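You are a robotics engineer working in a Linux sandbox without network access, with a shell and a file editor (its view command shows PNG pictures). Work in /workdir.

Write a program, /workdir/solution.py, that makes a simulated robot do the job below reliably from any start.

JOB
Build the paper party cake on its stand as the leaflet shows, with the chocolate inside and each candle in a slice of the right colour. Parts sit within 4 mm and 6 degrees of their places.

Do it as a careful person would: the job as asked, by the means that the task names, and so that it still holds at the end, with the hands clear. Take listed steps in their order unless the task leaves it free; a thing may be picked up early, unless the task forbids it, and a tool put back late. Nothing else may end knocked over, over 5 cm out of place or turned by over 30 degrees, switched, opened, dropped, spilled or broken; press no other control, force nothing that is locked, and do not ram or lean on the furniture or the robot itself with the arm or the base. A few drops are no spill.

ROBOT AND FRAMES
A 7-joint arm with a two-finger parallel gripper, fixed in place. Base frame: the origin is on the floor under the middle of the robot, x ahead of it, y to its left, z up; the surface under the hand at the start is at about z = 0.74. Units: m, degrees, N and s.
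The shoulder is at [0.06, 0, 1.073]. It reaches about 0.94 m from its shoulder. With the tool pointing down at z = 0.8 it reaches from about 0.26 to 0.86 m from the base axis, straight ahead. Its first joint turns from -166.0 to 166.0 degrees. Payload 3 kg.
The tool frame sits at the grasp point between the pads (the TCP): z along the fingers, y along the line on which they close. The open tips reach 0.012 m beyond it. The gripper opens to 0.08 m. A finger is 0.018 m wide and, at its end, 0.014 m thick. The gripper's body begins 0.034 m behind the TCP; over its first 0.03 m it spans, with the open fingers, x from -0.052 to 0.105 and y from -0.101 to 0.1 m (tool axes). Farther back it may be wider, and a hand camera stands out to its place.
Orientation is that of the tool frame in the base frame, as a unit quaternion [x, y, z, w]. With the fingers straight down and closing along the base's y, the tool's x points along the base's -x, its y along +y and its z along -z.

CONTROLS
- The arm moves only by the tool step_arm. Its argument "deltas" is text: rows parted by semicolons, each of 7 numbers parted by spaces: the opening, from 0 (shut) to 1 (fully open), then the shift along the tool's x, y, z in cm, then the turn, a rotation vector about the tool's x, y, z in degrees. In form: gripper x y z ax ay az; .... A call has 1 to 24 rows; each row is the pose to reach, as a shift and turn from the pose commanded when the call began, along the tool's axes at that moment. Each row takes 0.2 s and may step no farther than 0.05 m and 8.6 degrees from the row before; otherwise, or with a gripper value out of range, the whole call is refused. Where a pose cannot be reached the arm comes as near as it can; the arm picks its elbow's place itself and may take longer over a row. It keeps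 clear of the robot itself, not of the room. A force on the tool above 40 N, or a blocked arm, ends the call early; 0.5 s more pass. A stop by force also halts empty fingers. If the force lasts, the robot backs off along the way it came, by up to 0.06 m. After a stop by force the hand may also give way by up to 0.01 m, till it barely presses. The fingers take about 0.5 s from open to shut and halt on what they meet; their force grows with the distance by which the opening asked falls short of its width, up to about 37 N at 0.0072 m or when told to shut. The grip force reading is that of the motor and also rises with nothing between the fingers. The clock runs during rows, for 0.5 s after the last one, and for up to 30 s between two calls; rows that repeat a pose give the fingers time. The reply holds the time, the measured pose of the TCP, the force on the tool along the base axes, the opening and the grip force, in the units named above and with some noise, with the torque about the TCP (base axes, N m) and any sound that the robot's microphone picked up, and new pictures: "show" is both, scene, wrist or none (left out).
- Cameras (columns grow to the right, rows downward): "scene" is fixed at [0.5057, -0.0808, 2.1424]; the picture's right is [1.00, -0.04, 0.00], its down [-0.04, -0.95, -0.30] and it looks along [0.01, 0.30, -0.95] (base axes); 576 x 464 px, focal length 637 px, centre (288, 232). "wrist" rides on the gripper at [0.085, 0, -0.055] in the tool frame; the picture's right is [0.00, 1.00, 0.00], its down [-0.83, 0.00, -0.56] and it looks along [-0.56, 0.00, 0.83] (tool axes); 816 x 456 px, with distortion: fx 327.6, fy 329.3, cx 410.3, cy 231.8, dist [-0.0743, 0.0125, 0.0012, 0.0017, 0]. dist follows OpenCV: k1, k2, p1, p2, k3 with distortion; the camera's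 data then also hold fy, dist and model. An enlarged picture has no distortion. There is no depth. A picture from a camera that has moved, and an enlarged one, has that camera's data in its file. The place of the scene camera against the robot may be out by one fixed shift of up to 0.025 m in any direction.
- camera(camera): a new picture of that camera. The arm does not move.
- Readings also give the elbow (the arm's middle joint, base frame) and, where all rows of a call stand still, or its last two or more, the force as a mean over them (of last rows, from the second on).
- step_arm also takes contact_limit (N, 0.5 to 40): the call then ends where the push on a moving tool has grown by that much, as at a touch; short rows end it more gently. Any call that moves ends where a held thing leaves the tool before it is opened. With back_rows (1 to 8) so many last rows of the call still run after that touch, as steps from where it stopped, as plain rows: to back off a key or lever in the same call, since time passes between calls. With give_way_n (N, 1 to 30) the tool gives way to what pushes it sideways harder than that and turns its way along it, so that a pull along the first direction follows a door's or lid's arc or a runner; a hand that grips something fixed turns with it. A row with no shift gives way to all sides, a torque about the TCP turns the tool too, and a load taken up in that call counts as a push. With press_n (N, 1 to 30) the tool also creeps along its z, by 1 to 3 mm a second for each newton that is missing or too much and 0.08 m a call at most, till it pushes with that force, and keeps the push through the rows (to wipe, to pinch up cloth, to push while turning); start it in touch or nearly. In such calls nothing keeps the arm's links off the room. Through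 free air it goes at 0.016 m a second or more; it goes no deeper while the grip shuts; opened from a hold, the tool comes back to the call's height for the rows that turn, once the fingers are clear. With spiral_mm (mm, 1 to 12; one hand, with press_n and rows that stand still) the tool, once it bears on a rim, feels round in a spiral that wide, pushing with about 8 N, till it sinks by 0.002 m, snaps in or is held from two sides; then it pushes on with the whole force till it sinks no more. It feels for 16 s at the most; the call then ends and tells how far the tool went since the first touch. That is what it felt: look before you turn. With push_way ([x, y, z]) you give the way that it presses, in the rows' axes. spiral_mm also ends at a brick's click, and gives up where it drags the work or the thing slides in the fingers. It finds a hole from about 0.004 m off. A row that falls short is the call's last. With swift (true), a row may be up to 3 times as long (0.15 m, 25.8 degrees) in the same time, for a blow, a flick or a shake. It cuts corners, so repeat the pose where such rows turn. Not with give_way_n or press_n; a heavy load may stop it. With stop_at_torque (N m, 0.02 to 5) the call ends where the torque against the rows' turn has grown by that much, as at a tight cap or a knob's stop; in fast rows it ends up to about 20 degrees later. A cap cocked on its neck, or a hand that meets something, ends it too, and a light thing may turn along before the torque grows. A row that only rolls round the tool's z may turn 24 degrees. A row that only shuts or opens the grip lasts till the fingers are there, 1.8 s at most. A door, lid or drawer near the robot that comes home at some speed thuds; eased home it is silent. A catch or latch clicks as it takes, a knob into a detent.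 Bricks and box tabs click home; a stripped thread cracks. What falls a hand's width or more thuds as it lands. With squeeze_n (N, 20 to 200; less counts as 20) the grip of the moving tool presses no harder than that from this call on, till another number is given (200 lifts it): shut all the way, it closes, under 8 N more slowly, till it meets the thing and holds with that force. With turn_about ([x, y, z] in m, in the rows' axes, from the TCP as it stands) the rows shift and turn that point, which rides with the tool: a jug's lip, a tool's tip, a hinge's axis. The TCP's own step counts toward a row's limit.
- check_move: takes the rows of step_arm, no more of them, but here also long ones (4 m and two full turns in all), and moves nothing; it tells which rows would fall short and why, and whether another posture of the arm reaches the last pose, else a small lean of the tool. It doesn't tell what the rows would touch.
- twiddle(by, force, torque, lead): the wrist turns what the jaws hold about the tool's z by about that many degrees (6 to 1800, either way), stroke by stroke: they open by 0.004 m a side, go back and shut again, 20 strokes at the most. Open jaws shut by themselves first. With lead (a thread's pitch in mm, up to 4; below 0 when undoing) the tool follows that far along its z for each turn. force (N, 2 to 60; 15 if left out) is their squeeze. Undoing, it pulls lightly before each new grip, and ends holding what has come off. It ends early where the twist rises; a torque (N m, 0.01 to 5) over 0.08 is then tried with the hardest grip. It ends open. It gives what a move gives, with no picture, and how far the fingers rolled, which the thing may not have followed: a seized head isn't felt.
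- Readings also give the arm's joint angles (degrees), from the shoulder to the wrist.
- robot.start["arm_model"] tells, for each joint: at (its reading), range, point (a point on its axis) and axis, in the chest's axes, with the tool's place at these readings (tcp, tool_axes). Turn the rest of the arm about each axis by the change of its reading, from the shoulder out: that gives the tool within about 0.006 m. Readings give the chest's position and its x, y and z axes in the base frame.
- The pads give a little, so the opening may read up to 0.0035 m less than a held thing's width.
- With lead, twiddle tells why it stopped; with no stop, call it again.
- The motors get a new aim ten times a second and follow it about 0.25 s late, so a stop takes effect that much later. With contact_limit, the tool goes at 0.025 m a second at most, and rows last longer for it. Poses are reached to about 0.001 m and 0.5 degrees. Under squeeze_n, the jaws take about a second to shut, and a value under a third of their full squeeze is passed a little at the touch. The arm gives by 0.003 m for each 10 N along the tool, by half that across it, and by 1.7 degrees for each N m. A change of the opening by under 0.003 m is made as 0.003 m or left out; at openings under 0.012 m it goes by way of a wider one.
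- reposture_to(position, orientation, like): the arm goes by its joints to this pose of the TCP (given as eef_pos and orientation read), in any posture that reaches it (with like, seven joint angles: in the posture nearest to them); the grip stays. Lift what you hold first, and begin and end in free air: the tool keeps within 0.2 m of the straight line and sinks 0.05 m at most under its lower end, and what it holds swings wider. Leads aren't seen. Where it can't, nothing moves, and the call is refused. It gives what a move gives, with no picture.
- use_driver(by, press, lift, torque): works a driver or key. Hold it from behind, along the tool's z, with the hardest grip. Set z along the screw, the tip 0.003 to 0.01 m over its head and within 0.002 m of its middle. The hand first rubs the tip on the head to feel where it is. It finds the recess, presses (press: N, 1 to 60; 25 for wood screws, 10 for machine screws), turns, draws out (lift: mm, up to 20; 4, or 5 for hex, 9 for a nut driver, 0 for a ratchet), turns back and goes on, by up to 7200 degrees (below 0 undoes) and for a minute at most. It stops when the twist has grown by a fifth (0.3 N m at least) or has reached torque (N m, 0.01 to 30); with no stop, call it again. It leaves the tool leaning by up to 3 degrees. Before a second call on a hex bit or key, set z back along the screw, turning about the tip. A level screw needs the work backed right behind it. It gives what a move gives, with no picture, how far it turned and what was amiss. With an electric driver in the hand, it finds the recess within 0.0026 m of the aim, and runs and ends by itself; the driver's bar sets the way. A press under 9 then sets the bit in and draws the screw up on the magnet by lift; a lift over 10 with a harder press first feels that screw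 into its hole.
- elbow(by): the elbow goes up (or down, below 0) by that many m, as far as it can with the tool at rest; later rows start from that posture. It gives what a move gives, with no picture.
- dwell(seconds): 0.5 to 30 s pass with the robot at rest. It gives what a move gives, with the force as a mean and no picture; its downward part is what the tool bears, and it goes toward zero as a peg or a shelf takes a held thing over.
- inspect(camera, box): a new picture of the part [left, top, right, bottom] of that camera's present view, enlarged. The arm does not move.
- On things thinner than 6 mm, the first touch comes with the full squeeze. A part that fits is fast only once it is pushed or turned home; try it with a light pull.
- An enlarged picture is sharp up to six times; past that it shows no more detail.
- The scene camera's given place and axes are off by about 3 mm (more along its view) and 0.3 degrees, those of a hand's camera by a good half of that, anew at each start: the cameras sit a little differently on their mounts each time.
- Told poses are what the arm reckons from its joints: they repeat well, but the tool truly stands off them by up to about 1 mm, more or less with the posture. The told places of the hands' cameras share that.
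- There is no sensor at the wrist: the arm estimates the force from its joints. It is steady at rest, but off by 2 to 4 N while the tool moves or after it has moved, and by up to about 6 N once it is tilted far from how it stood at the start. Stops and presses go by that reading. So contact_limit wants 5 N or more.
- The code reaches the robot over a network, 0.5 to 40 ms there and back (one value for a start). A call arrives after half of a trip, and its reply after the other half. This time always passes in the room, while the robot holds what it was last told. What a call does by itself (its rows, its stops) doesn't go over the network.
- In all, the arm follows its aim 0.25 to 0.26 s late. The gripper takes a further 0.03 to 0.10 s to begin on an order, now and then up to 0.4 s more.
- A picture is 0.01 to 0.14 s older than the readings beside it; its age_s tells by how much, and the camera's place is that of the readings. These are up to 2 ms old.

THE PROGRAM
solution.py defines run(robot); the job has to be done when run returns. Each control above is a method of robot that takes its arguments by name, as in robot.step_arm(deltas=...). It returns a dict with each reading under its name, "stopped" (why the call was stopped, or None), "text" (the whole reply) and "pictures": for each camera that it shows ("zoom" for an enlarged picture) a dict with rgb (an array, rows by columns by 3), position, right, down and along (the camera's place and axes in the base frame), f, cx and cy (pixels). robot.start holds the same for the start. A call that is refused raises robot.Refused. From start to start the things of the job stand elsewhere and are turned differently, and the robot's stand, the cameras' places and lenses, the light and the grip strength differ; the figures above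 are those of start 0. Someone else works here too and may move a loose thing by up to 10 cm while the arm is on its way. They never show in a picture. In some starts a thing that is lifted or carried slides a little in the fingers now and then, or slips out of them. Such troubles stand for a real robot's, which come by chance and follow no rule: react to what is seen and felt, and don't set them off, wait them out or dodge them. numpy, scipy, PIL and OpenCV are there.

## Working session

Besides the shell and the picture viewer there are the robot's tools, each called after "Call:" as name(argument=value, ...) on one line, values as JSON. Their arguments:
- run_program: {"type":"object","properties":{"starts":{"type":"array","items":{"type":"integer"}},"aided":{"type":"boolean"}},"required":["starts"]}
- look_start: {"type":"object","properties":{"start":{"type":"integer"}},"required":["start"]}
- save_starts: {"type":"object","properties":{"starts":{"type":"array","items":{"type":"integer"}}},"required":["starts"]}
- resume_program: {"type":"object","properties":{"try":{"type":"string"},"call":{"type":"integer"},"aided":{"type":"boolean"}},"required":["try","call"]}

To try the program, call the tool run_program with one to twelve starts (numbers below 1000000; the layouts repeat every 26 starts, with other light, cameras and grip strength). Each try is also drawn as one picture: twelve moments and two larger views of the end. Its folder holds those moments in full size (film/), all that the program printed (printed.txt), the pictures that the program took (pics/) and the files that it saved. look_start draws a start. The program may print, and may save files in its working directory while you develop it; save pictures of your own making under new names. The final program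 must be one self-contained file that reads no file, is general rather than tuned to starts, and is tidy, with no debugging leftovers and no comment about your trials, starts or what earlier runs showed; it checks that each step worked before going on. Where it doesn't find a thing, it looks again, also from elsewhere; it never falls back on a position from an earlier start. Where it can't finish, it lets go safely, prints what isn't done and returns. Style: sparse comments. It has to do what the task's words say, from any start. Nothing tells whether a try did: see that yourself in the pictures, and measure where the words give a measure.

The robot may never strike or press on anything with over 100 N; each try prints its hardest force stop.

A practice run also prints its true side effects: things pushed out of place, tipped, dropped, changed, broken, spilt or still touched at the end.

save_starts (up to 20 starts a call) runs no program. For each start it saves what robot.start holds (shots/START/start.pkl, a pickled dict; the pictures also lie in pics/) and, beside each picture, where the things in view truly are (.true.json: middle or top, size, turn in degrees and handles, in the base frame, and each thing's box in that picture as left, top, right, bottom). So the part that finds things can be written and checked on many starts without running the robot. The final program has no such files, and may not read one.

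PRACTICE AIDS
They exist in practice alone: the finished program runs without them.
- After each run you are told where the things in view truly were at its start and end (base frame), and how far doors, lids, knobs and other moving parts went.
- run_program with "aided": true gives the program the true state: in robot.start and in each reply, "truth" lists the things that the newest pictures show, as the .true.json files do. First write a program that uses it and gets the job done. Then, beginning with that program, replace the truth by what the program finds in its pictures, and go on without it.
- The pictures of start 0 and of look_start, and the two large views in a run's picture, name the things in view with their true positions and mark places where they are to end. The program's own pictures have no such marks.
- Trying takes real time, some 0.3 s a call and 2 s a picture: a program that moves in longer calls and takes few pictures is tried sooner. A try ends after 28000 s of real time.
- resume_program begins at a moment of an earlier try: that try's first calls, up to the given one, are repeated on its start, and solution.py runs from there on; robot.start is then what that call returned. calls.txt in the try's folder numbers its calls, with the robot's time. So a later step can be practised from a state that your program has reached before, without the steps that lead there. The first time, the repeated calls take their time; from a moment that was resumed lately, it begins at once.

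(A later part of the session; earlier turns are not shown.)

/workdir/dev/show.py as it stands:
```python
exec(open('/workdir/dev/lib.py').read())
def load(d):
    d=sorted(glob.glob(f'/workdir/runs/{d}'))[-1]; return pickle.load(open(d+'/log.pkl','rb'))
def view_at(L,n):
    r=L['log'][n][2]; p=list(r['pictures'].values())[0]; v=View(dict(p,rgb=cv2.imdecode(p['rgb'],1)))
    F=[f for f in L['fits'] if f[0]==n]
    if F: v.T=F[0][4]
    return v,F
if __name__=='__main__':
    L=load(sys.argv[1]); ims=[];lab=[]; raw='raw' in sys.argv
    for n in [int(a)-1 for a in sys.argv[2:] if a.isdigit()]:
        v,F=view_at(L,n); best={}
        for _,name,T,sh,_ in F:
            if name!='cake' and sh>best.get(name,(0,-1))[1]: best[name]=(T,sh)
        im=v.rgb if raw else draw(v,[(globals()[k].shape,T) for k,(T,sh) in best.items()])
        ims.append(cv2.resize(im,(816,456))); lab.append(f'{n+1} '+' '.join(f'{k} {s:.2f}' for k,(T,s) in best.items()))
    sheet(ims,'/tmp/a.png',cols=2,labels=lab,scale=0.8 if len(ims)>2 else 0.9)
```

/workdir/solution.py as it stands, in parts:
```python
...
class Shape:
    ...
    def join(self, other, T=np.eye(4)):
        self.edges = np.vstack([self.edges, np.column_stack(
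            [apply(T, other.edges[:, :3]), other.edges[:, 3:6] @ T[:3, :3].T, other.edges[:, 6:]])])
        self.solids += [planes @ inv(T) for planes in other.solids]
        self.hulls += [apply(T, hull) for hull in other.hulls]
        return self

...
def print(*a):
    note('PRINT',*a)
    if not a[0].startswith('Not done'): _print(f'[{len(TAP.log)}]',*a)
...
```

```bash
cd /workdir; sed -n 420,560p src/g_job.py; cat src/d_parts.py
```

```text
        """Turns a stick back without drawing it from its hole."""
        self.due = [part]
        self.grip([part])
        part.T = part.T @ turn('z', -self.yaw_in(part.T, seat))
        self.arm.move(part.T @ inv(self.in_hand))
        self.let_go(part)
        self.check(part, seat)

    # -- the whole job

    def look_in_seat(self, part):
        """A part that was lost over its place may have come to rest in it."""
        for seat in self.seats(part):
            T = self.place_of(seat)
            if part.lost_at is not None and norm((T[:3, 3] - part.lost_at)[:2]) < 25 * MM:
                part.T = T
                try:
                    self.check(part, seat)
                except Setback:
                    part.T = None
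                return

    def recover(self, setback):
        """Looks for what was lost, and for all loose parts if something stood where nothing was expected."""
        arm = self.arm
        if self.held and not arm.holds:
            self.held.T = arm.pose @ self.in_hand
            self.held.T[2, 3] = self.mat.T[2, 3]
            self.held.forget()
            self.held = None
            arm.open_to(self.width + GAP_TO_LEAVE)
        if not self.held:
            for part in self.things(self.fixtures + self.built()):
                if isinstance(setback, Obstacle) and not part.kind.housed:
                    part.forget()
            for part in self.missing():
                self.look_in_seat(part)
            self.survey()

    def do_step(self, parts):
        self.due, setback, in_a_row = parts, None, 0
        for _ in range(16 + 6 * len(parts)):
            todo = [part for part in parts if not part.seat]
            if not todo:
                return
            try:
                if setback:
                    if self.held and self.arm.holds and in_a_row > 4:
                        self.drop_off()
                    self.recover(setback)
                    setback = None
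                    continue
                if not self.held:
                    if not (seen := [part for part in todo if part.T is not None]):
                        raise Setback(f'the {todo[0]} was not found')
                    self.take(seen)
                self.put(aside=in_a_row > 2)
                in_a_row = 0
            except Setback as reason:
                print(f'Trying again: {reason}.')
                setback, in_a_row = reason, in_a_row + 1
                if in_a_row > 8:
                    break
        if not all(part.seat for part in parts):
            raise Stuck(str(setback or f'the {parts[0]} could not be placed'))

    def review(self):
        """Looks the cake over from several sides, the star edge on; what has been disturbed counts as not placed."""
        doubtful, seen = [part for part in self.built() if part.kind is not CHOCOLATE], {}
        lengthways = wrap(heading(self.stand.T[:2, 0]) - heading(self.stand.T[:3, 3] - self.arm.shoulder))
        for aside in lengthways + np.array([0, 180, 135, 45, 90]):
            if doubtful and self.view_from_near(self.stand.T[:3, 3] + UP * 0.06, 0.22, aside, 55):
                view = self.close_up(*[part.corners for part in self.built()])
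                self.sight_cake(view)
                for part in doubtful[:]:
                    guesses = [part.T @ turn('z', a) for a in (range(-90, 90, 9) if part.kind is STAR else [0])]
                    T, share = best_of(*(fit(part.kind.shape, view, T, doubt((1.5, 1.5, 0.5), (2, 2, 4)), self.blockers(part))
                                         for T in guesses))
                    if share > 0.5:
                        seen[part] = T = level(T) if part.kind.housed else T
                        if self.sits(T, part.seat, 4 * MM):
                            doubtful.remove(part)
        for part in doubtful:
            print(f'The {part} has been disturbed.')
            if part not in seen:
                part.forget()
                continue
            seat, part.T, part.seat = part.seat, seen[part], None
            if part.kind is STAR and apart(part.T, self.place_of(seat)) < 4 * MM:
                with contextlib.suppress(Setback):
                    self.straighten(part, seat)

    def build(self):
        self.get_bearings()
        for _ in range(2):
            for kind, colour, _ in STEPS:
                self.do_step([part for part in self.parts if (part.kind, part.colour) == (kind, colour)])
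            self.review()
            if len(self.built()) == len(self.parts):
                return

    def free_hand(self):
        """Sets down what is still held: at a clear place, or else where it is."""
        self.arm.calls = 0
        with contextlib.suppress(Setback, self.arm.robot.Refused):
            if self.held:
                self.drop_off()
        with contextlib.suppress(Setback):
            if self.held:
                self.arm.move(shifted(self.arm.pose, -UP * 0.2), contact_limit=TOUCH)
        with contextlib.suppress(Setback):
            if self.held:
                self.let_go(self.held)


def run(robot):
    builder = Builder(Arm(robot))
    try:
        builder.build()
    except (Stuck, Setback, robot.Refused) as reason:
        print(f'Stopped: {reason}.')
    builder.free_hand()
    for part in builder.parts:
        if not part.seat:
            print(f'Not done: the {part} is not in its place.')
# ---------------------------------------------------------------- the kit (mm)

def stand_shape():
    shape = Shape().circle(81, 6, 120, inside=1).circle(81, -4, 120, 0.5, inside=1)
    section = ((0, 4.5), (-1, 0), (1, 0), (-1, 2.5), (1, 2.5))
    rib = Shape().solid([(x, y, z) for x in (32, 77) for y, z in section])
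    for y, z in section[:3]:
        rib.line((34, y, z), (72, y, z), 0.5, 2.7)
    for k in range(6):
        shape.join(rib, turn('z', 60 * k))
    return shape.drum((81, -4), (81, 0)).drum((81, -36), (81, 6), hides=False)


def slice_shape():
    """A wedge with its origin under the hole and x pointing outward."""
    corners = [(12.56, 36.56), (-29.5, 12.27), (-29.5, -12.27), (12.56, -36.56)]
    shape = Shape().circle(3.7, 38, 24, inside=-1)
    for z, weight, inside in ((38, 1, 0), (0, 0.4, 0), (14.7, 0.4, 1), (20.1, 0.4, -1)):
        shape.circle(75.5, z, 36, weight, -53.5, 28.96, inside)
        for a, b in zip(corners, corners[1:]):
            shape.line((*a, z), (*b, z), weight, 2, inside)
    for a in corners:
        shape.line((*a, 0), (*a, 38), 0.5)
    arc = [75.5 * flat(a)[:2] - (53.5, 0) for a in np.linspace(-28.96, 28.96, 9)]
    return shape.solid([(*a, z) for a in arc + corners[1:3] for z in (0, 38)])


def box_shape():
    shape = Shape().circle(29, 44, 72).circle(25.9, 43, 72, inside=-1).cone(29, 9.5, 29, 44, 16)
    shape.circle(29, 9.5, 60, 0.5).circle(29, 15.9, 60, 0.5)
    return shape.drum((29, 9.5), (29, 42.5)).drum((23, 0), (23, 9.5)).drum((29, 42), (29, 44), hides=False)


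def chocolate_shape(upturned=False):
    profile = [(r, 19.4 - z if upturned else z) for r, z in ((13.85, 0), (14.05, 11), (11.75, 14.75), (2.4, 19.4))]
    shape = Shape(smooth=True)
    for low, high, n in zip(profile, profile[1:], (10, 4, 5)):
        shape.cone(*low, *high, n)
    for r, z in profile:
        shape.circle(r, z, 48, 0.7)
    return shape.drum(*profile)


def lid_shape():
    shape = Shape().circle(29, 14, 72).circle(29, 5.9, 72, 0.5).cone(29, 5.9, 29, 14, 4)
    shape.cone(3.46, 15, 3.46, 22.7, 6).circle(3.46, 15, 16, 0.5).circle(1.94, 24, 10, 0.3)
    return shape.drum((29, 5.9), (29, 14), (28, 15)).drum((3.46, 15), (3.46, 22.7), (1.94, 24)).drum((25, 0), (25, 6))


def top_shape():
    shape = Shape().circle(18, 24, 60).circle(3.8, 24, 24, inside=-1).circle(18, 0, 48, 0.5).cone(18, 0, 18, 24, 12)
    return shape.drum((18, 0), (18, 24))


def stick_shape(height):
    shape = Shape().cone(3.47, 1.3, 3.47, height, int(height / 2)).circle(3.47, 1.3, 24).circle(1.94, 0, 16)
    return shape.drum((1.94, 0), (3.47, 1.3), (3.47, height))


def candle_shape():
    shape = stick_shape(52.1).circle(3.47, 52.1, 16).cone(1, 52.6, 3, 56.7, 3).cone(3, 56.7, 0.4, 66, 6)
    return shape.drum((1, 52.1), (3, 56.7), (0.4, 66))


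def star_shape():
    """The star lies in the plane of x and z."""
    shape = stick_shape(42)
    points = np.array([(8.53 if k % 2 else 19) * flat(90 + 36 * k)[[0, 2, 1]] + (0, 0, 50.2) for k in range(10)])
    half = np.array([0, 3.6, 0])
    shape.loop(points - half).loop(points + half)
    for k, point in enumerate(points):
        shape.line(point - half, point + half, 0.5)
        if k % 2 == 0:
            shape.solid([p + h for p in (points[k - 1], point, points[k + 1], points.mean(0)) for h in (half, -half)])
    return shape


def holder_shape():
    square = np.array([(-1, -1, 0), (1, -1, 0), (1, 1, 0), (-1, 1, 0)])
    shape = Shape().loop(square * 11 + UP * 14, 0.5).loop(square * 11, 0.3)
    return shape.solid(cuboid((-11, 11), (-11, 11), (0, 14)))


def leaflet_shape():
    """An A3 board with its lower edge along x, leaning back toward y."""
    rise = flat(60)[[2, 0, 1]]
    left, right = np.array([(-210, 0, 8), (210, 0, 8)])
    shape = Shape().loop([left, right, right + rise * 297, left + rise * 297], step=6, inside=1)
    for low in range(0, 297, 9):
        face = [side + rise * up for side in (left, right) for up in (low, low + 9)]
        shape.solid(face + [(p[0], 170, 0) for p in face], hides=False)
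    return shape


class Kind:
    """period: the turn after which it looks the same (0 if round)
    grips: middle (x, y), heading of the closing line, width
    tips: heights of the fingertips over its foot, the best first
    entry, rim: how far over its seat it first meets the cake, and how high the cake then stands round it
    give: how far it is squashed by each newton of grip; housed: its shape with the holder in which it stands
    """

    def __init__(self, name, shape, period=0, grips=(), tips=(), entry=0, rim=0, give=0, housed=None):
        self.name, self.shape, self.period, self.grips, self.tips = name, shape, period, grips, tips
        self.entry, self.rim, self.give, self.housed = entry * MM, rim * MM, give * MM, housed
        self.height = shape.corners[:, 2].max()
        self.skin = np.vstack([skin_of(hull, 6 * MM) for hull in shape.hulls]) if grips else None

    def bottom(self, T):
        return apply(T, self.shape.corners)[:, 2].min()


STAND = Kind('stand', stand_shape(), 60)
HOLDER = Kind('holder', holder_shape(), 90)
LEAFLET = Kind('leaflet', leaflet_shape(), 360)
MAT = Kind('mat', Shape().solid(cuboid((-390, 390), (-215, 115), (-9, 0)), hides=False), 360)
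OTHER_WORK = Kind('other work', Shape().solid(cuboid((490, 700), (-20, 400), (-9, 120)), hides=False), 360)
SLICE = Kind('slice', slice_shape(), 360, [(-3.75, 0, 0, 51.4), (-3.3, -9.1, 120, 63.3), (-3.3, 9.1, 60, 63.3)],
             (20, 28), 38, 6, 0.135)
BOX = Kind('round tier box', box_shape(), 0, [(0, 0, 0, 58)], (24, 34), 10, 10, 0.03)
CHOCOLATE = Kind('chocolate', chocolate_shape(), 0, [(0, 0, 0, 28)], (6,), 31, 31)
LID = Kind('lid', lid_shape(), 0, [(0, 0, 0, 58)], (8.5, 10.5), 5.9, 5.9, 0.1)
TOP = Kind('top tier', top_shape(), 0, [(0, 0, 0, 36)], (7, 14), 9, 0, 0.045)
STAR = Kind('star', star_shape(), 180, [(0, 0, 90, 7.2)], (41,), 14, 14, 0, star_shape().join(HOLDER.shape))
CANDLE = Kind('candle', candle_shape(), 0, [(0, 0, 0, 7)], (32, 40), 14, 14, 0, candle_shape().join(HOLDER.shape))


def tilts(*degrees):
    return [turn('x', a) for a in degrees]


# how a part may look after a fall; the chocolate may go in either way up
FALLEN = {SLICE: [(SLICE.shape, [turn('y', a) @ turn('z', b) for a in (25, 90) for b in (0, 120, -120)])],
          BOX: [(BOX.shape, tilts(30, 58, 90))], LID: [(LID.shape, tilts(20, 40, 60))], TOP: [(TOP.shape, tilts(30, 60, 90))],
          CHOCOLATE: [(CHOCOLATE.shape, tilts(30, 60, 90)), (chocolate_shape(upturned=True), tilts(0, 26, 57))],
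          STAR: [(STAR.shape, tilts(90) + [turn('y', 75)]), (STAR.shape, tilts(75, 105))],
          CANDLE: [(CANDLE.shape, tilts(90)), (CANDLE.shape, tilts(60, 75, 105))]}

STEPS = ((SLICE, 'pink', 3), (SLICE, 'brown', 3), (BOX, 'teal', 1), (CHOCOLATE, 'gold', 1), (LID, 'white', 1),
         (TOP, 'pink', 1), (STAR, 'gold', 1), (CANDLE, 'blue', 3), (CANDLE, 'gold', 3))
BAYS = dict(pink=(270, 30, 150), brown=(90, 210, 330))
BAY_RADIUS = 54.3 * MM
CANDLE_GOES_IN = dict(blue='pink', gold='brown')
STACK = {BOX: (STAND, 28), CHOCOLATE: (BOX, 13), LID: (BOX, 38.1), TOP: (LID, 15), STAR: (TOP, 10),
         CANDLE: (SLICE, 24)}
PLATE = 36 * MM  # the stand's floor over the mat
MAT_THICKNESS = 9 * MM
TABLE_HEIGHT = 0.74

# ranges of hue, saturation and value, and the size of a patch (mm)
COLOURS = dict(pink=((-35, 12), (0.2, 0.62), (0.3, 9), 36), brown=((5, 32), (0.45, 1), (0.08, 0.68), 50),
               teal=((140, 185), (0.36, 1), (0.42, 9), 50), gold=((36, 66), (0.62, 1), (0.2, 9), 14),
               white=((-60, 300), (0, 0.2), (0.7, 9), 50), blue=((190, 235), (0.4, 1), (0.12, 9), 14),
               pale=((62, 175), (0.04, 0.24), (0.6, 9), 150), mat=((130, 195), (0.14, 0.6), (0.12, 0.7), 0))
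STAND_TINT = np.array([0.96, 1.07, 0.97])
MAT_VALUE = 0.45


def colour_masks(view, gains=1.0):
    """For each named colour, where the picture shows it; the mat sets the brightness."""
    rgb = cv2.GaussianBlur(view.rgb, (0, 0), 0.7) * gains / 255
    h, s, v = np.moveaxis(cv2.cvtColor(rgb.astype(np.float32), cv2.COLOR_RGB2HSV), 2, 0)
    h = (h + 60) % 360 - 60
    mat = (h > 130) & (h < 195) & (s > 0.14) & (v > 0.15) & view.valid
    v = v * (MAT_VALUE / np.median(v[mat]) if mat.mean() > 0.02 else 1)
    return {name: np.all([view.valid] + [(c >= low) & (c <= high) for c, (low, high) in zip((h, s, v), ranges[:3])], 0)
            for name, ranges in COLOURS.items()}


def spots(view, mask, frame, reach, size, least):
    """Places on the frame's level, within reach (x, y), where the mask covers a patch of that size; best first."""
    x, y = (np.arange(-r, r, 2 * MM) for r in reach)
    grid = apply(frame, np.stack([*np.meshgrid(x, y), np.zeros((len(y), len(x)))], -1))
    cover = lookup(mask.astype(np.float32), view.project(grid), cv2.BORDER_CONSTANT)
    cover = cv2.GaussianBlur(cover, (0, 0), size / 7)
    peaks = (cover > least) & (cover == ndimage.maximum_filter(cover, int(size / 2) | 1))
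    return list(grid[peaks][np.argsort(-cover[peaks])])
```

```bash
cd /workdir; cat src/f_table.py; cat dev/job_run.py dev/replay.py
```

```text
# ---------------------------------------------------------------- what is where

BORNE_OUT = 0.6
ROOM_TO_SLIDE = 20 * MM  # under a carried part
MAT_PLANES = planes_of(MAT.shape.corners * (1, 1, 9))


class Thing:
    def __init__(self, kind, colour='', T=None):
        self.kind, self.colour, self.T = kind, colour, T
        self.shape = kind.shape  # as it is looked for
        self.seat = None  # its place in the cake, once it is there
        self.lost_at = None

    def forget(self):
        self.lost_at, self.T, self.seat = self.T[:3, 3], None, None

    @property
    def lying(self):
        return bool(self.kind.housed) and tilt(self.T) > 45

    def __str__(self):
        return f'{self.colour} {self.kind.name}'.replace('gold candle', 'yellow candle')

    @property
    def hulls(self):
        return [apply(self.T, hull) for hull in self.kind.shape.hulls]

    @property
    def corners(self):
        return apply(self.T, self.kind.shape.corners)

    @property
    def solids(self):
        return self.kind.shape.solids_at(self.T)


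class Table:
    """Finds the things, keeps their places, and moves the hand among them."""

    def __init__(self, arm):
        self.arm = arm
        self.stand, self.mat, self.leaflet = Thing(STAND), Thing(MAT), Thing(LEAFLET)
        self.fixtures = [self.stand, self.mat, self.leaflet]
        self.parts = [Thing(kind, colour) for kind, colour, count in STEPS for _ in range(count)]
        self.held = self.in_hand = None
        self.gains = 1.0
        self.sides = itertools.cycle((0, 60, -60))

    def things(self, but=()):
        return [thing for thing in self.fixtures + self.parts
                if thing.T is not None and thing is not self.held and thing not in but]

    def blockers(self, *but):
        return [planes for thing in self.things(but) for planes in thing.solids]

    def relief(self, *but):
        return Relief(self.mat.T, [hull for thing in self.things(but) for hull in thing.hulls])

    def missing(self):
        return [part for part in self.parts if part.T is None]

    def holders_at(self, T):
        return [thing for thing in self.fixtures if thing.kind is HOLDER and apart(thing.T, T) < 0.012]

    # -- moving about

    def body_room(self, relief, poses):
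        twists = self.arm.posture(poses)[2] + self.arm.twist_middle
        wrists = poses @ np.array([turn('z', 180 - twist) for twist in twists])
        return np.minimum(relief.room(poses, BODY_SKIN), relief.room(wrists, WRIST_SKIN))

    def awkwardness(self, relief, poses, opening):
        """A cost for standing in each pose, infinite where the hand would touch something or can't get."""
        cost = self.arm.strain(poses)
        able = np.isfinite(cost)
        if able.any():
            tips = relief.room(poses[able], finger_skin(opening)) < 0.8 * MM
            body = self.body_room(relief, poses[able]) < np.array([[3], [3], [8], [8]]) * MM
            cost[able] += np.where(tips[Relief.TIGHT] | body[Relief.FAIR], np.inf, (0, 4, 1, 0) @ tips + (0, 0, 4, 4) @ body)
        return cost

    def route(self, relief, goal):
        """Straight up, across as low as is safe, and straight down."""
        start = self.arm.aim
        load = finger_skin(max(self.arm.opening, self.arm.grip * WIDEST))
        if self.held:
            load = np.vstack([load, apply(self.in_hand, self.held.kind.skin)])
        lowest = min(apply(T, load)[:, 2].min() - T[2, 3] for T in (start, goal))
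        least = max(min(start[2, 3], goal[2, 3]), self.mat.T[2, 3] + 0.052 - lowest)
        headroom = ROOM_TO_SLIDE if self.held else 7 * MM
        hub = pose(apply(self.mat.T, (0, -0.14, 0))) @ turn('z', heading(self.mat.T[:3, 1])) @ DOWN
        for corners, margin in itertools.product(([start, goal], [start, hub, goal]), (Relief.AMPLE, Relief.WIDE)):
            for height in least + np.r_[0:0.06:0.01, 0.06:0.32:0.02]:
                tops = [shifted(T, UP * max(height - T[2, 3], 0)) for T in corners]
                across = tops[:1] + [T for A, B in zip(tops, tops[1:]) for T in self.arm.between(A, B)]
                checked = np.array([T for A, B in zip(across, across[1:]) for T in self.arm.between(A, B, 0.012)] + tops)
                if (np.isfinite(self.arm.strain(checked, slack=1)).all()
                        and relief.room(checked, load)[Relief.WIDE].min() > headroom
                        and self.body_room(relief, checked)[margin].min() > 10 * MM):
                    return self.arm.between(start, tops[0], 0.02) + across + tops[-1:] + self.arm.between(
                        tops[-1], goal, 0.02) + [goal]
        return None

    def run_path(self, path):
        stopped = self.arm.follow(path)
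        if stopped:
            raise Obstacle(f'the move was stopped ({stopped})')
        self.arm.raise_elbow()

    def travel(self, goal):
        path = self.route(self.relief(), goal)
        if path is None:
            raise Setback('no clear way')
        self.run_path(path)

    def view_from_near(self, point, distance, aside=0, slope=65):
        """Takes the camera where it sees the point, as nearly as it can from the asked side and slope."""
        outward = heading(point - self.arm.shoulder)
        options = np.array(list(itertools.product(range(-180, 180, 15), (0, -10, 10, -20), (1, 1.2, 1.5))))
        poses = np.array([self.arm.facing(point, distance * far, outward + aside + bearing, slope + steeper)
                          for bearing, steeper, far in options])
        relief = self.relief()
        cost = np.abs(options - (0, 0, 1)) @ (1 / 15, 1 / 6, 10) + self.awkwardness(relief, poses, self.arm.opening)
        for k in np.argsort(cost)[:12]:
            if np.isfinite(cost[k]) and (path := self.route(relief, poses[k])):
                self.run_path(path)
                return True
        return False

    # -- the fixed things

    def stand_spots(self, view):
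        level = pose(self.arm.shoulder * (1, 1, 0) + UP * (TABLE_HEIGHT + MAT_THICKNESS + PLATE))
        found = spots(view, colour_masks(view)['pale'], level, (0.9, 0.9), COLOURS['pale'][3], 0.3)
        return [spot for spot in found if 0.35 < norm(spot - level[:3, 3]) < 0.85][:3]

    def spot_stand(self, view, spot):
        guesses = search(STAND.shape, view, [pose(spot) @ turn('z', a) for a in range(0, 60, 4)], 0.045, 2.5 * MM)
        return best_of(*(fit(STAND.shape, view, T, doubt((4, 4, 6), (1, 1, 3)), reaches=(6, 4, 3, 2, 1.2, 0.7))
                         for T in guesses[:3]))

    def find_stand(self):
        arm, pictures = self.arm, self.arm.robot.start['pictures']
        hints = [spot for name in ('wrist', 'scene') for spot in self.stand_spots(View(pictures[name]))]
        ahead = heading(arm.pose[:3, 3] - arm.shoulder)
        hints += [flat(ahead + a) * 0.65 + UP * TABLE_HEIGHT for a in (0, 40, -40, 80, -80)]
        for hint in hints:
            goal = arm.facing(hint, 0.42, heading(hint - arm.shoulder), 56)
            goal[2, 3] = max(goal[2, 3], TABLE_HEIGHT + 0.31)
            if not np.isfinite(arm.strain(goal[None])[0]):
                continue
            arm.raise_elbow()
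            arm.move(goal, 0.03)
            view = arm.look()
            for spot in self.stand_spots(view):
                T, share = self.spot_stand(view, spot)
                if share > BORNE_OUT:
                    self.stand.T = level(T)
                    return view
        raise Stuck('the stand was not found')

    def lay_out(self, view):
        """Takes the mat's turn and the light's tint from a picture of the stand."""
        floor = lookup(view.rgb, view.project(apply(self.stand.T, ring(20, 0, 40) * MM))[None])[0]
        tint = np.median(floor, axis=0)
        self.gains = STAND_TINT * tint.mean() / tint
        mask = colour_masks(view, self.gains)['mat'].astype(np.float32)
        (x0, y0, _), (x1, y1, _) = MAT.shape.corners.min(0), MAT.shape.corners.max(0)
        grid = cuboid(np.linspace(x0, x1, 40), np.linspace(y0, y1, 20), [-PLATE])
        self.stand.T = max((self.stand.T @ turn('z', a) for a in range(0, 360, 60)), key=lambda T: lookup(
            mask, view.project(apply(T, grid))[None], cv2.BORDER_CONSTANT).mean())
        self.mat.T = self.stand.T @ pose(-UP * PLATE)
        self.fixtures.append(Thing(OTHER_WORK, T=self.mat.T))

    def find_leaflet(self, view):
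        behind = self.mat.T @ pose((0.05, 0.2, -MAT_THICKNESS))
        guesses = search(LEAFLET.shape, view, [behind @ turn('z', a) for a in range(-45, 46, 2)], 0.16, 4 * MM)
        T, share = best_of(*(fit(LEAFLET.shape, view, T, doubt((10, 10, 2), (0.5, 0.2, 3)), reaches=(8, 5, 3, 2, 1))
                             for T in guesses[:5]))
        if share > 0.5:
            self.leaflet.T = T
        else:
            self.fixtures += [Thing(LEAFLET, T=self.mat.T @ pose((x, 0.115, -MAT_THICKNESS))) for x in (-0.05, 0.2)]

    def calibrate(self):
        """Finds how the camera really sits on the hand, from views of the stand from all round."""
        rows, misses = [np.eye(12)[6:] / np.repeat((3 * MM, np.radians(0.3)), 3)[:, None]], [np.zeros(6)]
        scale = np.repeat((0.4 * MM, np.radians(0.12)), 3)
        for view_point in ((0.34, 0, 50), (0.26, -50, 85), (0.18, -95, 60), (0.18, -10, 50), (0.3, 45, 55),
                           (0.18, 100, 80), (0.22, 170, 70)):
            if not self.view_from_near(self.stand.T[:3, 3], *view_point):
                continue
            view = self.arm.look(self.stand.corners)
            T, share = self.spot_stand(view, self.stand.T[:3, 3])
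            T = T @ turn('z', -60 * round(heading((inv(self.stand.T) @ T)[:2, 0]) / 60))
            if share > BORNE_OUT:
                T, _ = fit(STAND.shape, view, T, doubt((9, 9, 9), (3, 3, 3)), reaches=(1, 0.7, 0.5))
                R = view.T[:3, :3]
                moves = np.block([[R, np.cross(R.T, T[:3, 3] - view.eye).T], [np.zeros((3, 3)), R]])
                rows.append(np.hstack([np.eye(6), -moves]) / scale[:, None])
                misses.append(difference(self.stand.T, T) / scale)
        if len(rows) < 4:
            raise Stuck('the stand was seen too seldom to set the camera by')
        rows.append(np.eye(12)[3:5] / np.radians(0.05))
        x = np.linalg.lstsq(np.vstack(rows), np.concatenate(misses + [np.zeros(2)]), rcond=None)[0]
        self.stand.T = level(nudged(self.stand.T, x[:6]))
        self.mat.T = self.stand.T @ pose(-UP * PLATE)
        self.arm.fix = nudged(np.eye(4), x[6:])

    # -- the loose parts

    def rests(self, kind, eye, spot, postures):
        """Poses in which a part may lie on that line of sight: on the mat or the table, across the mat's edge,
        on the stand or on another part."""
        frame = self.mat.T
        eye, spot = apply(inv(frame), [eye, spot])
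        low, high = MAT.shape.corners.min(0)[:2], MAT.shape.corners.max(0)[:2]
        decks = {0: [], PLATE: [(0, 0)] + list(ring(BAY_RADIUS, 0, 6)[:, :2])}
        for part in self.things(self.fixtures):
            if part.kind in (SLICE, BOX, TOP) and tilt(part.T) < 5:
                *place, top = apply(inv(frame) @ part.T, UP * part.kind.height)
                decks.setdefault(next((deck for deck in decks if abs(deck - top) < 1.5 * MM), top), []).append(place)
        poses = []
        for posture in postures:
            middle = apply(posture, UP * 0.6 * kind.height)
            rise = middle[2] - kind.bottom(posture)
            for deck, bearers in decks.items():
                place = (eye + (spot - eye) * (deck + rise - eye[2]) / (spot[2] - eye[2]))[:2]
                beyond = np.r_[place - high, low - place]
                if deck:
                    ways = [(np.eye(4), deck)] * int(norm(bearers - place, axis=1).min() < 0.04)
                else:
                    ways = ([(np.eye(4), 0)] * int(beyond.max() < 0.02)
                            + [(np.eye(4), -MAT_THICKNESS)] * int(beyond.max() > -0.01)
                            + [(turn('z', 90 * k) @ turn('y', lean), -MAT_THICKNESS) for k in range(4)
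                               for lean in (12, 24) if abs(beyond[k]) < 0.045 and not kind.housed])
                yaws = range(0, 360, 12) if kind is SLICE or tilt(posture) > 1 else [0]
                for (lean, ground), yaw in itertools.product(ways, yaws):
                    T = lean @ turn('z', yaw) @ posture
                    foot = place - T[:2, 2] * 0.6 * kind.height
                    poses.append(frame @ shifted(T, (*foot, ground - kind.bottom(T))))
        return poses

    def settled(self, kind, T, eye, ground):
        """The pose on the same line of sight in which the part touches the ground and isn't sunk in the mat."""
        way = (eye - T[:3, 3]) / (eye - T[:3, 3])[2]
        T = shifted(T, way * (ground - kind.bottom(T)))
        points = apply(inv(self.mat.T) @ T, kind.shape.corners)
        return shifted(T, way * np.clip(-(points @ MAT_PLANES[:, :3].T + MAT_PLANES[:, 3]).max(1), 0, None).max())

    def locate(self, part, view, spot):
        """The share borne out, pose and shape of the best fit there: standing, or else fallen."""
        kind, blockers = part.kind, self.blockers()
        near = [planes for thing in self.things() if norm(thing.T[:3, 3] - spot) < 0.15 for planes in thing.solids]
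        best = (0.0, None, None)
        for shape, postures in [(kind.housed or kind.shape, [np.eye(4)])] + FALLEN[kind] * (part.lost_at is not None):
            if best[0] > 0.75 or not (guesses := self.rests(kind, view.eye, spot, postures)):
                continue
            for guess in search(shape, view, guesses, 0.03, 1.5 * MM, near)[:4 + len(postures)]:
                spread = doubt((3, 3, 3), (6, 6, 6)) if tilt(guess) > 4 else doubt((3, 3, 1), (1.5, 1.5, 6))
                fitted, share = fit(shape, view, guess, spread, blockers, (4, 3, 2, 2, 1.2, 0.7, 0.5))
                T = self.settled(kind, fitted, view.eye, kind.bottom(guess))
                share -= 0.02 * max(apart(T, fitted) / MM - 3, 0)
                known = any(apart(other.T, T) < 0.015 for other in self.things(self.fixtures))
                if not known and view.shows(view.project(apply(T, kind.shape.corners))).mean() > 0.6:
                    best = max(best, (share, T, shape), key=lambda result: result[0])
        return best

    def coverage(self, view, mask, kind, T):
        """How much of the part's outline the mask fills."""
        inside = view.silhouette([apply(T, hull) for hull in kind.shape.hulls]) > 0
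        return (mask & inside).sum() / max(inside.sum(), 1)

    def unexplained(self, view, colour):
        """Where no known thing can account for that colour."""
        plain = [self.mat] + [self.stand] * (colour != 'white')
        plain += [part for part in self.parts if part.seat and part.kind.give and colour in ('blue', 'gold')]
        known = view.silhouette([hull for thing in self.things(plain) for hull in thing.hulls])
        return cv2.dilate(known, np.ones((5, 5), np.uint8)) == 0

    def scan(self):
        """Looks closely at each patch of colour that might be a missing part."""
        wide = self.arm.look()
        masks = colour_masks(wide, self.gains)
        frame = self.mat.T @ pose((0, -0.02, 0.025))
        for colour in ('pink', 'brown', 'white', 'blue', 'gold', 'teal'):
            patches = masks[colour] & self.unexplained(wide, colour)
            for spot in spots(wide, patches, frame, (0.5, 0.28), COLOURS[colour][3], 0.12)[:10]:
                wanted = {part.kind: part for part in self.missing()[::-1] if part.colour == colour}.values()
                pixel = wide.project(spot[None])
                if (not wanted or unit(spot - wide.eye)[2] > -0.62 or not wide.shows(pixel, 25)[0]
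                        or not lookup(self.unexplained(wide, colour).astype(np.uint8), pixel[None])[0, 0]):
                    continue
                view = self.arm.look(spot + cuboid((-48, 48), (-48, 48), (-25, 35)) * MM)
                share, T, shape, part = max(((*self.locate(part, view, spot), part) for part in wanted),
                                            key=lambda result: result[0])
                if share > BORNE_OUT and self.coverage(wide, masks[colour], part.kind, T) > 0.12:
                    part.T, part.shape = T, shape
                    if shape is part.kind.housed and not self.holders_at(T):
                        self.fixtures.append(Thing(HOLDER, T=level(T)))

    def survey(self):
        """Looks about, and again from other sides, until no part is missing."""
        views = [(apply(self.mat.T, (x, -0.03, 0)), 0.34) for x in (0.26, 0, -0.26)]
        for first in [part.lost_at for part in self.missing() if part.lost_at is not None][:1]:
            views = [(first, 0.25)] + sorted(views, key=lambda view: norm(view[0] - first))
        for _ in range(3):
            aside = self.missing() and next(self.sides)
            for point, distance in views:
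                if self.missing() and self.view_from_near(point, distance, aside, 65):
                    self.scan()

    def get_bearings(self):
        view = self.find_stand()
        self.lay_out(view)
        self.find_leaflet(view)
        self.calibrate()
        self.survey()


import pickle,time,traceback
class Tap:
    """records every reply"""
    def __init__(s,robot): s.r=robot; s.start=robot.start; s.Refused=robot.Refused; s.log=[]
    def __getattr__(s,name):
        def f(**kw):
            r=getattr(s.r,name)(**kw); q=dict(r)
            if q.get('pictures'): q['pictures']={c:dict(p,rgb=cv2.imencode('.png',p['rgb'])[1]) for c,p in q['pictures'].items()}
            s.log.append((name,kw,q))
            if name=='step_arm' and (r['stopped'] or 'contact_limit' in kw or r.get('sound')):
                note('step',kw.get('contact_limit'),'stop:',str(r['stopped'])[8:17] if 'as much as was asked' in str(r['stopped']) else r['stopped'],'F',np.round(r['force'],1),'z %.4f'%r['eef_pos'][2],'open %.1f'%(r['opening']*1000),r.get('sound') or '')
            return r
        return f
NOTES=[]
def note(*a): NOTES.append(f'[{len(TAP.log)}] '+' '.join(str(x) for x in a))
def _wrap(cls,name,after=None,before=None):
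    g=getattr(cls,name)
    def f(self,*a,**k):
        b=before(self,*a,**k) if before else None
        r=g(self,*a,**k)
        if after: after(self,r,b,*a,**k)
        return r
    setattr(cls,name,f)
def _d(A,B): d=difference(A,B); return f'{(d[:3]/MM).round(1)} {np.degrees(d[3:]).round(1)}'
_fit=fit; SH=[]; FITS=[]
def fit(shape,view,T,*a,**k):
    r=_fit(shape,view,T,*a,**k); SH.append(round(float(r[1]),2))
    FITS.append((len(TAP.log)-1,next((n for n,v in globals().items() if isinstance(v,Kind) and shape in (v.shape,v.housed)),'cake'),r[0],r[1],view.T)); return r
def _sh():
    s=SH[:] if len(SH)<5 else [SH[0],'..',max(SH)]; SH.clear(); return s
_wrap(Builder,'choose',lambda s,r,b,*a: note('CHOOSE',r[1],'cost %.1f'%r[0],'pitch %.0f'%np.degrees(np.arcsin(r[2][2,0])),'w %.0f'%(r[3]/MM),'tip %.1f'%(tip_height(r[2],r[3])/MM),'r %.2f'%np.hypot(*r[1].T[:2,3])))
_wrap(Builder,'sight',lambda s,r,b,p: note(' sight',_d(b,p.T),_sh()),lambda s,p:(SH.clear(),p.T)[1])
_wrap(Builder,'sight_held',lambda s,r,b,v: note(' held',_d(b,s.in_hand),_sh(),'open %.1f/%.1f'%(s.arm.opening/MM,s.arm.state['grip_force'])),lambda s,v:(SH.clear(),s.in_hand)[1])
_wrap(Builder,'sight_cake',lambda s,r,b,v,h=None: note(' cake',_d(b[0],s.stand.T),_d(b[1],h.T) if h in s.parts else '',_sh()),lambda s,v,h=None:(SH.clear(),(s.stand.T,h and h.T))[1])
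_wrap(Arm,'pinch',lambda s,r,b,*w: note(' pinch',r,'tries',(s.calls-b)//3,'%.1f/%.1fN'%(s.opening/MM,s.state['grip_force'])),lambda s,*w:s.calls)
_wrap(Builder,'lower',lambda s,r,b,*a: note(' left %.1f'%(r/MM)))
_wrap(Builder,'sits',lambda s,r,b,T,seat,*a: note(' SITS',seat.host,r,((inv(s.place_of(seat))@T)[:3,3]/MM).round(1),'tilt %.1f'%tilt(T),'yaw %.1f'%wrap(heading((inv(s.place_of(seat))@T)[:2,0]),seat.period or 1e-3),_sh()))
_wrap(Builder,'get_bearings',lambda s,r,b: (note('fix',(s.arm.fix[:3,3]/MM).round(1),np.degrees(rotvec(s.arm.fix)).round(2),'stand',s.stand.T[:3,3],'missing',[str(p) for p in s.missing()]),
    pickle.dump(dict(fix=s.arm.fix,gains=s.gains,things=[(x.kind.name,x.colour,x.T) for x in s.fixtures+s.parts]),open('world.pkl','wb'))))
_print=print
def print(*a):
    note('PRINT',*a)
    if not a[0].startswith('Not done'): _print(f'[{len(TAP.log)}]',*a)
_run=run
def run(robot):
    global TAP,MOST_CALLS
    MOST_CALLS=DEV_CALLS
    np.set_printoptions(precision=4,suppress=True,linewidth=200)
    TAP=Tap(robot); t=time.process_time()
    try: _run(TAP)
    except Exception: print(traceback.format_exc()[-700:])
    finally:
        _print('calls',len(TAP.log),'cpu %.0f'%(time.process_time()-t),'clock',max([r.get('clock',0) for _,_,r in TAP.log]+[0]))
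        open('notes.txt','w').write('\n'.join(NOTES)+'\n')
        pickle.dump(dict(start=robot.start,log=TAP.log,fits=FITS),open('log.pkl','wb'))
DEV_CALLS=800
_wrap(Builder,'review',None,lambda s:note('REVIEW'))
_wrap(Table,'coverage',lambda s,r,b,v,m,k,T: note(' coverage',k.name,'%.2f'%r))
"""replay(run) runs that try's own program on its recorded replies and returns (namespace, builder)"""
import sys,pickle,os,cv2,numpy as np,glob
def replay(run,upto=None,patch=None):
    d=sorted(glob.glob('/workdir/runs/'+run))[-1]; os.makedirs('/tmp/rp',exist_ok=True); os.chdir('/tmp/rp')
    G={'__name__':'sol'}; exec(compile(open(d+'/solution.py').read(),'sol','exec'),G); L=pickle.load(open(d+'/log.pkl','rb'))
    class Ended(BaseException): pass
    class R:
        class Refused(Exception): pass
        start=L['start']; k=0
        def __getattr__(s,name):
            def f(**kw):
                if s.k>=(upto or len(L['log'])) or L['log'][s.k][0]!=name: raise Ended
                r=dict(L['log'][s.k][2]); s.k+=1
                if r.get('pictures'): r['pictures']={c:dict(p,rgb=cv2.imdecode(p['rgb'],1)) for c,p in r['pictures'].items()}
                return r
            return f
    if patch: patch(G)
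    B=G["Builder"]; made=[]; init=B.__init__
    def new(s,a): init(s,a); made.append(s)
    B.__init__=new; G['_print']=lambda *a:None; r=R()
    try: G['run'](r)
    except Ended: pass
    print('replayed',r.k); return G,made[0]
```

```bash
cd /workdir; cat dev/calls.py; cat dev/n.sh; python dev/calls.py 039_start122 378 402 | cut -c1-260; ls runs/039_start122
```

```text
exec(open('/workdir/dev/show.py').read().split("if __name__")[0])
class R0:
    def __init__(s,st): s.start=st
L=load(sys.argv[1]); arm=Arm(R0(L['start']))
for n in range(int(sys.argv[2]),int(sys.argv[3])+1):
    name,kw,r=L['log'][n-1]
    if 'eef_pos' not in r: print(n,name); continue
    T=pose(r['eef_pos'],Rotation.from_quat(r['orientation']).as_matrix()); sp,be,tw=arm.posture(T[None])
    print(n,name,kw.get('deltas','').count(';')+1,'t%.1f'%r['clock'],np.round(r['eef_pos'],3),'tilt %.0f'%(180-tilt(T)),'sp %.0f be %.0f tw %.0f'%(sp[0]/MM,be[0],tw[0]),'q',np.round(r['joint angles']).astype(int),'op %.1f/%.1f'%(r['opening']/MM,r['grip_force']),'F',np.round(r['force'],1),(r['stopped'] or '')[:int(os.environ.get('W',60))],r.get('sound') or '')
    if os.environ.get('TEXT'): print('    ',r['text'][:int(os.environ['TEXT'])].replace('\n',' | '))
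#!/bin/sh
# notes of a run between two call numbers
echo "== $1"; awk -v a=$2 -v b=$3 '{n=substr($1,2)+0} n>=a&&n<=b' /workdir/runs/$1/notes.txt | cut -c1-${4:-160}
378 step_arm 4 t460.1 [0.517 0.474 0.911] tilt 11 sp 121 be 60 tw -0 q [ 52  33  -5  95  -7  59 -48] op 42.2/0.1 F [ 0.  -0.2 -1.6]  
379 inspect
380 step_arm 18 t464.7 [0.731 0.244 0.838] tilt 0 sp 94 be 48 tw -70 q [  20   45    0   86    0   48 -115] op 42.2/0.1 F [-0.4  1.2  0.3]  
381 step_arm 2 t466.6 [0.73  0.244 0.838] tilt 0 sp 94 be 48 tw -70 q [  20   45    0   86    0   48 -115] op 16.6/0.1 F [-0.3  1.4  0.3]  
382 inspect
383 step_arm 2 t467.6 [0.732 0.244 0.839] tilt 0 sp 92 be 49 tw -70 q [  20   45    0   86    0   49 -115] op 16.6/0.0 F [-0.7  1.4 -0.3]  
384 step_arm 3 t469.9 [0.732 0.245 0.8  ] tilt 0 sp 88 be 46 tw -70 q [  20   50   -1   84    1   46 -116] op 16.6/0.0 F [-0.1  0.   1.2]  
385 inspect
386 step_arm 2 t471.4 [0.732 0.244 0.8  ] tilt 0 sp 88 be 46 tw -71 q [  20   50   -1   84    1   46 -116] op 7.0/21.6 F [-0.6  0.3  0.6]  
387 step_arm 5 t472.9 [0.732 0.245 0.82 ] tilt 0 sp 89 be 48 tw -71 q [  20   48    0   85    1   48 -116] op 7.0/21.1 F [ 0.6  1.3 -2.2]  
388 step_arm 20 t477.6 [0.518 0.475 0.962] tilt 0 sp 138 be 55 tw -44 q [ 41  26   6  99  -3  55 -87] op 7.0/21.1 F [ 1.2  0.2 -1.6]  
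389 step_arm 2 t478.5 [0.518 0.475 0.962] tilt 0 sp 139 be 55 tw -44 q [ 41  26   6  99  -3  55 -87] op 7.0/20.9 F [ 1.   0.3 -1.5]  
390 inspect
391 step_arm 4 t480.4 [0.518 0.476 0.946] tilt 1 sp 141 be 54 tw -43 q [ 41  27   6 100  -5  54 -86] op 7.0/21.2 F [1.4 1.4 0. ]  
392 inspect
393 step_arm 6 t482.4 [0.518 0.476 0.926] tilt 1 sp 143 be 51 tw -43 q [ 41  29   6 101  -5  51 -86] op 7.0/21.0 F [0.5 1.3 2.8]  
394 inspect
395 step_arm 2 t483.5 [0.518 0.476 0.925] tilt 2 sp 142 be 52 tw -43 q [ 41  29   6 100  -5  52 -85] op 12.9/0.1 F [0.1 1.  3.5]  
396 step_arm 5 t485.0 [0.518 0.476 0.964] tilt 2 sp 136 be 56 tw -43 q [ 41  26   6  99  -5  56 -86] op 12.9/0.1 F [-0.1  1.5 -3.7]  
397 step_arm 2 t486.2 [0.518 0.476 0.964] tilt 2 sp 136 be 56 tw -43 q [ 41  26   6  99  -5  56 -86] op 7.0/21.7 F [ 0.   1.5 -3.6]  
398 step_arm 6 t488.0 [0.518 0.475 0.961] tilt 0 sp 138 be 55 tw -44 q [ 40  26   7  99  -4  55 -87] op 7.0/21.4 F [ 0.1  1.7 -1.6]  
399 inspect
400 step_arm 4 t489.8 [0.516 0.474 0.946] tilt 1 sp 142 be 53 tw -43 q [ 41  27   6 100  -5  54 -86] op 7.0/21.6 F [0.5 1.9 0.5]  
401 inspect
402 step_arm 6 t491.8 [0.516 0.475 0.926] tilt 1 sp 145 be 51 tw -43 q [ 41  28   6 101  -5  51 -86] op 7.0/21.3 F [-0.7  1.7  1.7]  
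calls.txt
film
film.png
log.pkl
notes.txt
pics
printed.txt
solution.py
world.pkl
```

```bash
cd /workdir; mkdir -p dev/exp; cat > dev/exp/h.py <<'EOF'
import numpy as np,cv2
from scipy.spatial.transform import Rotation as Ro
class H:
    def __init__(s,r):
        s.r=r; s.st=r.start
        if 'eef_pos' not in s.st: s.st=r.dwell(seconds=0.5)
        s.g=s.st['opening']/0.08
    def step(s,rows,sq=20,**k):
        s.st=s.r.step_arm(deltas=';'.join(' '.join('%.4f'%v for v in row) for row in rows),squeeze_n=sq,**k); return s.st
    def op(s,mm,n=2,**k):
        s.g=mm/80; s.step([(s.g,0,0,0,0,0,0)]*n,**k); return '%.2f/%.1f'%(s.st['opening']*1000,s.st['grip_force'])
    def mv(s,x=0,y=0,z=0,ax=0,ay=0,az=0,n=4,**k):
        s.step([(s.g,*(np.array([x/10,y/10,z/10,ax,ay,az])*min(i,n)/n)) for i in range(1,n+2)],**k)
    def star(s):
        r=s.r.camera(camera='wrist'); t=[t for t in r['truth'] if 'topper' in str(t.get('name'))]
        return [(np.round(x.get('middle',x.get('top')),4),x.get('turn')) for x in t][:1]
    def pic(s,name,box=(330,150,490,330)):
        r=s.r.inspect(camera='wrist',box=list(box)); cv2.imwrite(name+'.png',r['pictures']['zoom']['rgb'][:,:,::-1])
EOF
cat > /tmp/e.py <<'EOF'
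def run(r):
    h=H(r); print(h.r.camera(camera='wrist')['truth'][:2])
    print('star0',h.star()); h.pic('a')
    print(h.op(0)); h.pic('b'); print(h.star())
    print(h.op(13)); h.pic('c'); print(h.star())
    h.mv(z=-8); print(h.star()); h.pic('d')
EOF
cat dev/exp/h.py /tmp/e.py > solution.py
```

```text
(no output)
```

Call:
resume_program(try="039_start122", call=384, aided=true)

```text
start 122: the program ran to its end; ended at 474 s after 12 calls; force stops 0; side effects: pc topper is still touched; picture: runs/040_start122/film.png
truly, at the start (base frame, m): cake slice box middle [0.452, 0.621, 0.768], turned -45.0 degrees; paper candle middle [0.658, 0.41, 0.782], turned -45.0 degrees; cake slice box middle [0.328, 0.625, 0.768], turned -45.0 degrees; paper candle middle [0.689, 0.378, 0.782], turned -45.0 degrees; cake slice box middle [0.195, 0.688, 0.768], turned 1.0 degrees; paper candle middle [0.651, 0.339, 0.782], turned -45.0 degrees; cake slice box middle [0.392, 0.561, 0.768], turned -45.0 degrees; paper candle middle [0.721, 0.346, 0.782], turned -45.0 degrees; cake slice box middle [0.223, 0.491, 0.768], turned 102.0 degrees; paper candle middle [0.619, 0.371, 0.782], turned -45.0 degrees; cake slice box middle [0.388, 0.685, 0.768], turned -45.0 degrees; paper candle middle [0.682, 0.308, 0.782], turned -45.0 degrees; round tier box middle [0.339, 0.385, 0.771], turned -18.0 degrees; foil-wrapped chocolate middle [0.83, 0.284, 0.758], turned -153.0 degrees; round tier lid middle [0.631, 0.122, 0.761], turned -105.0 degrees; small top tier middle [0.654, 0.251, 0.761], turned 84.0 degrees
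truly, at the end (base frame, m): cake slice box middle [0.481, 0.438, 0.804], turned -46.0 degrees; paper candle middle [0.658, 0.41, 0.782], turned -45.0 degrees; cake slice box middle [0.467, 0.487, 0.804], turned -105.0 degrees; paper candle middle [0.689, 0.378, 0.782], turned -45.0 degrees; cake slice box middle [0.503, 0.523, 0.804], turned -165.0 degrees; paper candle middle [0.651, 0.339, 0.782], turned -45.0 degrees; cake slice box middle [0.553, 0.51, 0.804], turned 135.0 degrees; paper candle middle [0.721, 0.346, 0.782], turned -45.0 degrees; cake slice box middle [0.566, 0.461, 0.804], turned 75.0 degrees; paper candle middle [0.619, 0.371, 0.782], turned -45.0 degrees; cake slice box middle [0.529, 0.425, 0.804], turned 15.0 degrees; paper candle middle [0.682, 0.308, 0.782], turned -45.0 degrees; round tier box middle [0.517, 0.474, 0.835], turned 19.0 degrees; round tier lid middle [0.518, 0.474, 0.863], turned -75.0 degrees; small top tier middle [0.518, 0.474, 0.878], turned 121.0 degrees; star topper middle [0.73, 0.243, 0.792], turned -45.0 degrees
[{'name': 'cake slice box', 'centre': [0.481, 0.438, 0.804], 'size': [0.073, 0.052, 0.038], 'yaw': -46.0, 'tilt': 0, 'foot_top_z': [0.785, 0.823]}, {'name': 'paper candle', 'centre': [0.658, 0.41, 0.782], 'size': [0.007, 0.007, 0.066], 'yaw': -45.0, 'tilt': 0, 'foot_top_z': [0.749, 0.815]}]
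star0 []
7.00/21.2
[]
12.90/0.0
[]
[]
```

```bash
cd /workdir/runs/040_start122; ls . pics; python -c "
import cv2,numpy as np
ims=[cv2.resize(cv2.imread(n+'.png'),(480,540)) for n in 'abcd']
cv2.imwrite('/tmp/a.png',np.hstack(ims))"
```

```text
.:
a.png
b.png
c.png
calls.txt
d.png
film
film.png
pics
printed.txt
solution.py

pics:
427_wrist.json
427_wrist.png
428_wrist.json
428_wrist.png
429_zoom.json
429_zoom.png
431_zoom.json
431_zoom.png
432_wrist.json
432_wrist.png
434_zoom.json
434_zoom.png
435_wrist.json
435_wrist.png
437_wrist.json
437_wrist.png
438_zoom.json
438_zoom.png
```

View /tmp/a.png

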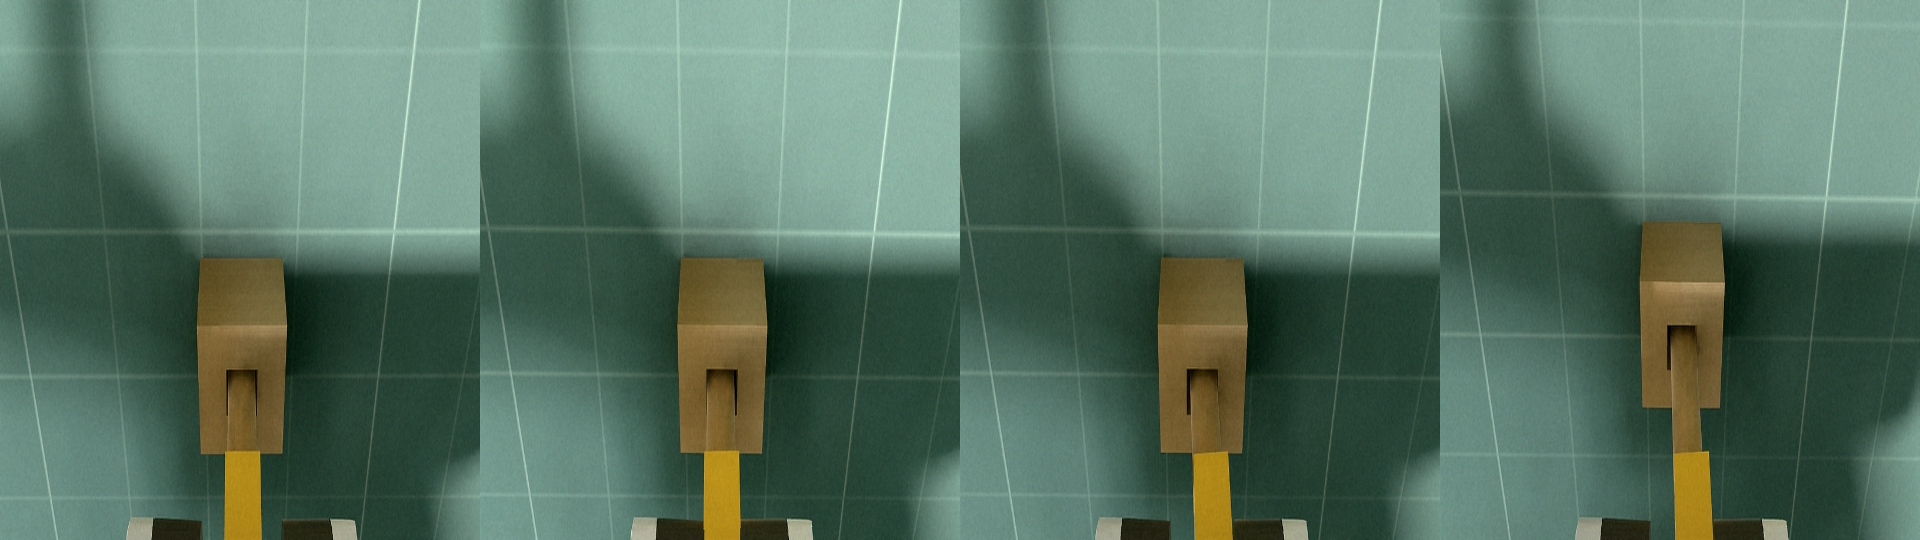

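```bash
cd /workdir; cat >> dev/exp/h.py <<'EOF'
    def col(s):
        im=s.r.inspect(camera='wrist',box=[370,280,450,330])['pictures']['zoom']['rgb'].astype(int)
        m=(im[...,0]-im[...,2]>70)&(im[...,1]>0.7*im[...,0]); m[:int(0.6*len(m))]=0
        return round(float(np.nonzero(m)[1].mean()/im.shape[1]*80+370),1) if m.any() else None
EOF
cat > /tmp/e.py <<'EOF'
def run(r):
    h=H(r); c0=h.col(); print('c0',c0)
    for w in (7.4,7.1,6.8,6.5,6.2,5.5,4,0):
        a=h.op(w); b=h.op(14); c=h.col(); print(w,a,b,c,'t',h.st['clock'])
        if abs(c-c0)>4: break
EOF
cat dev/exp/h.py /tmp/e.py > solution.py
```

```text
(no output)
```

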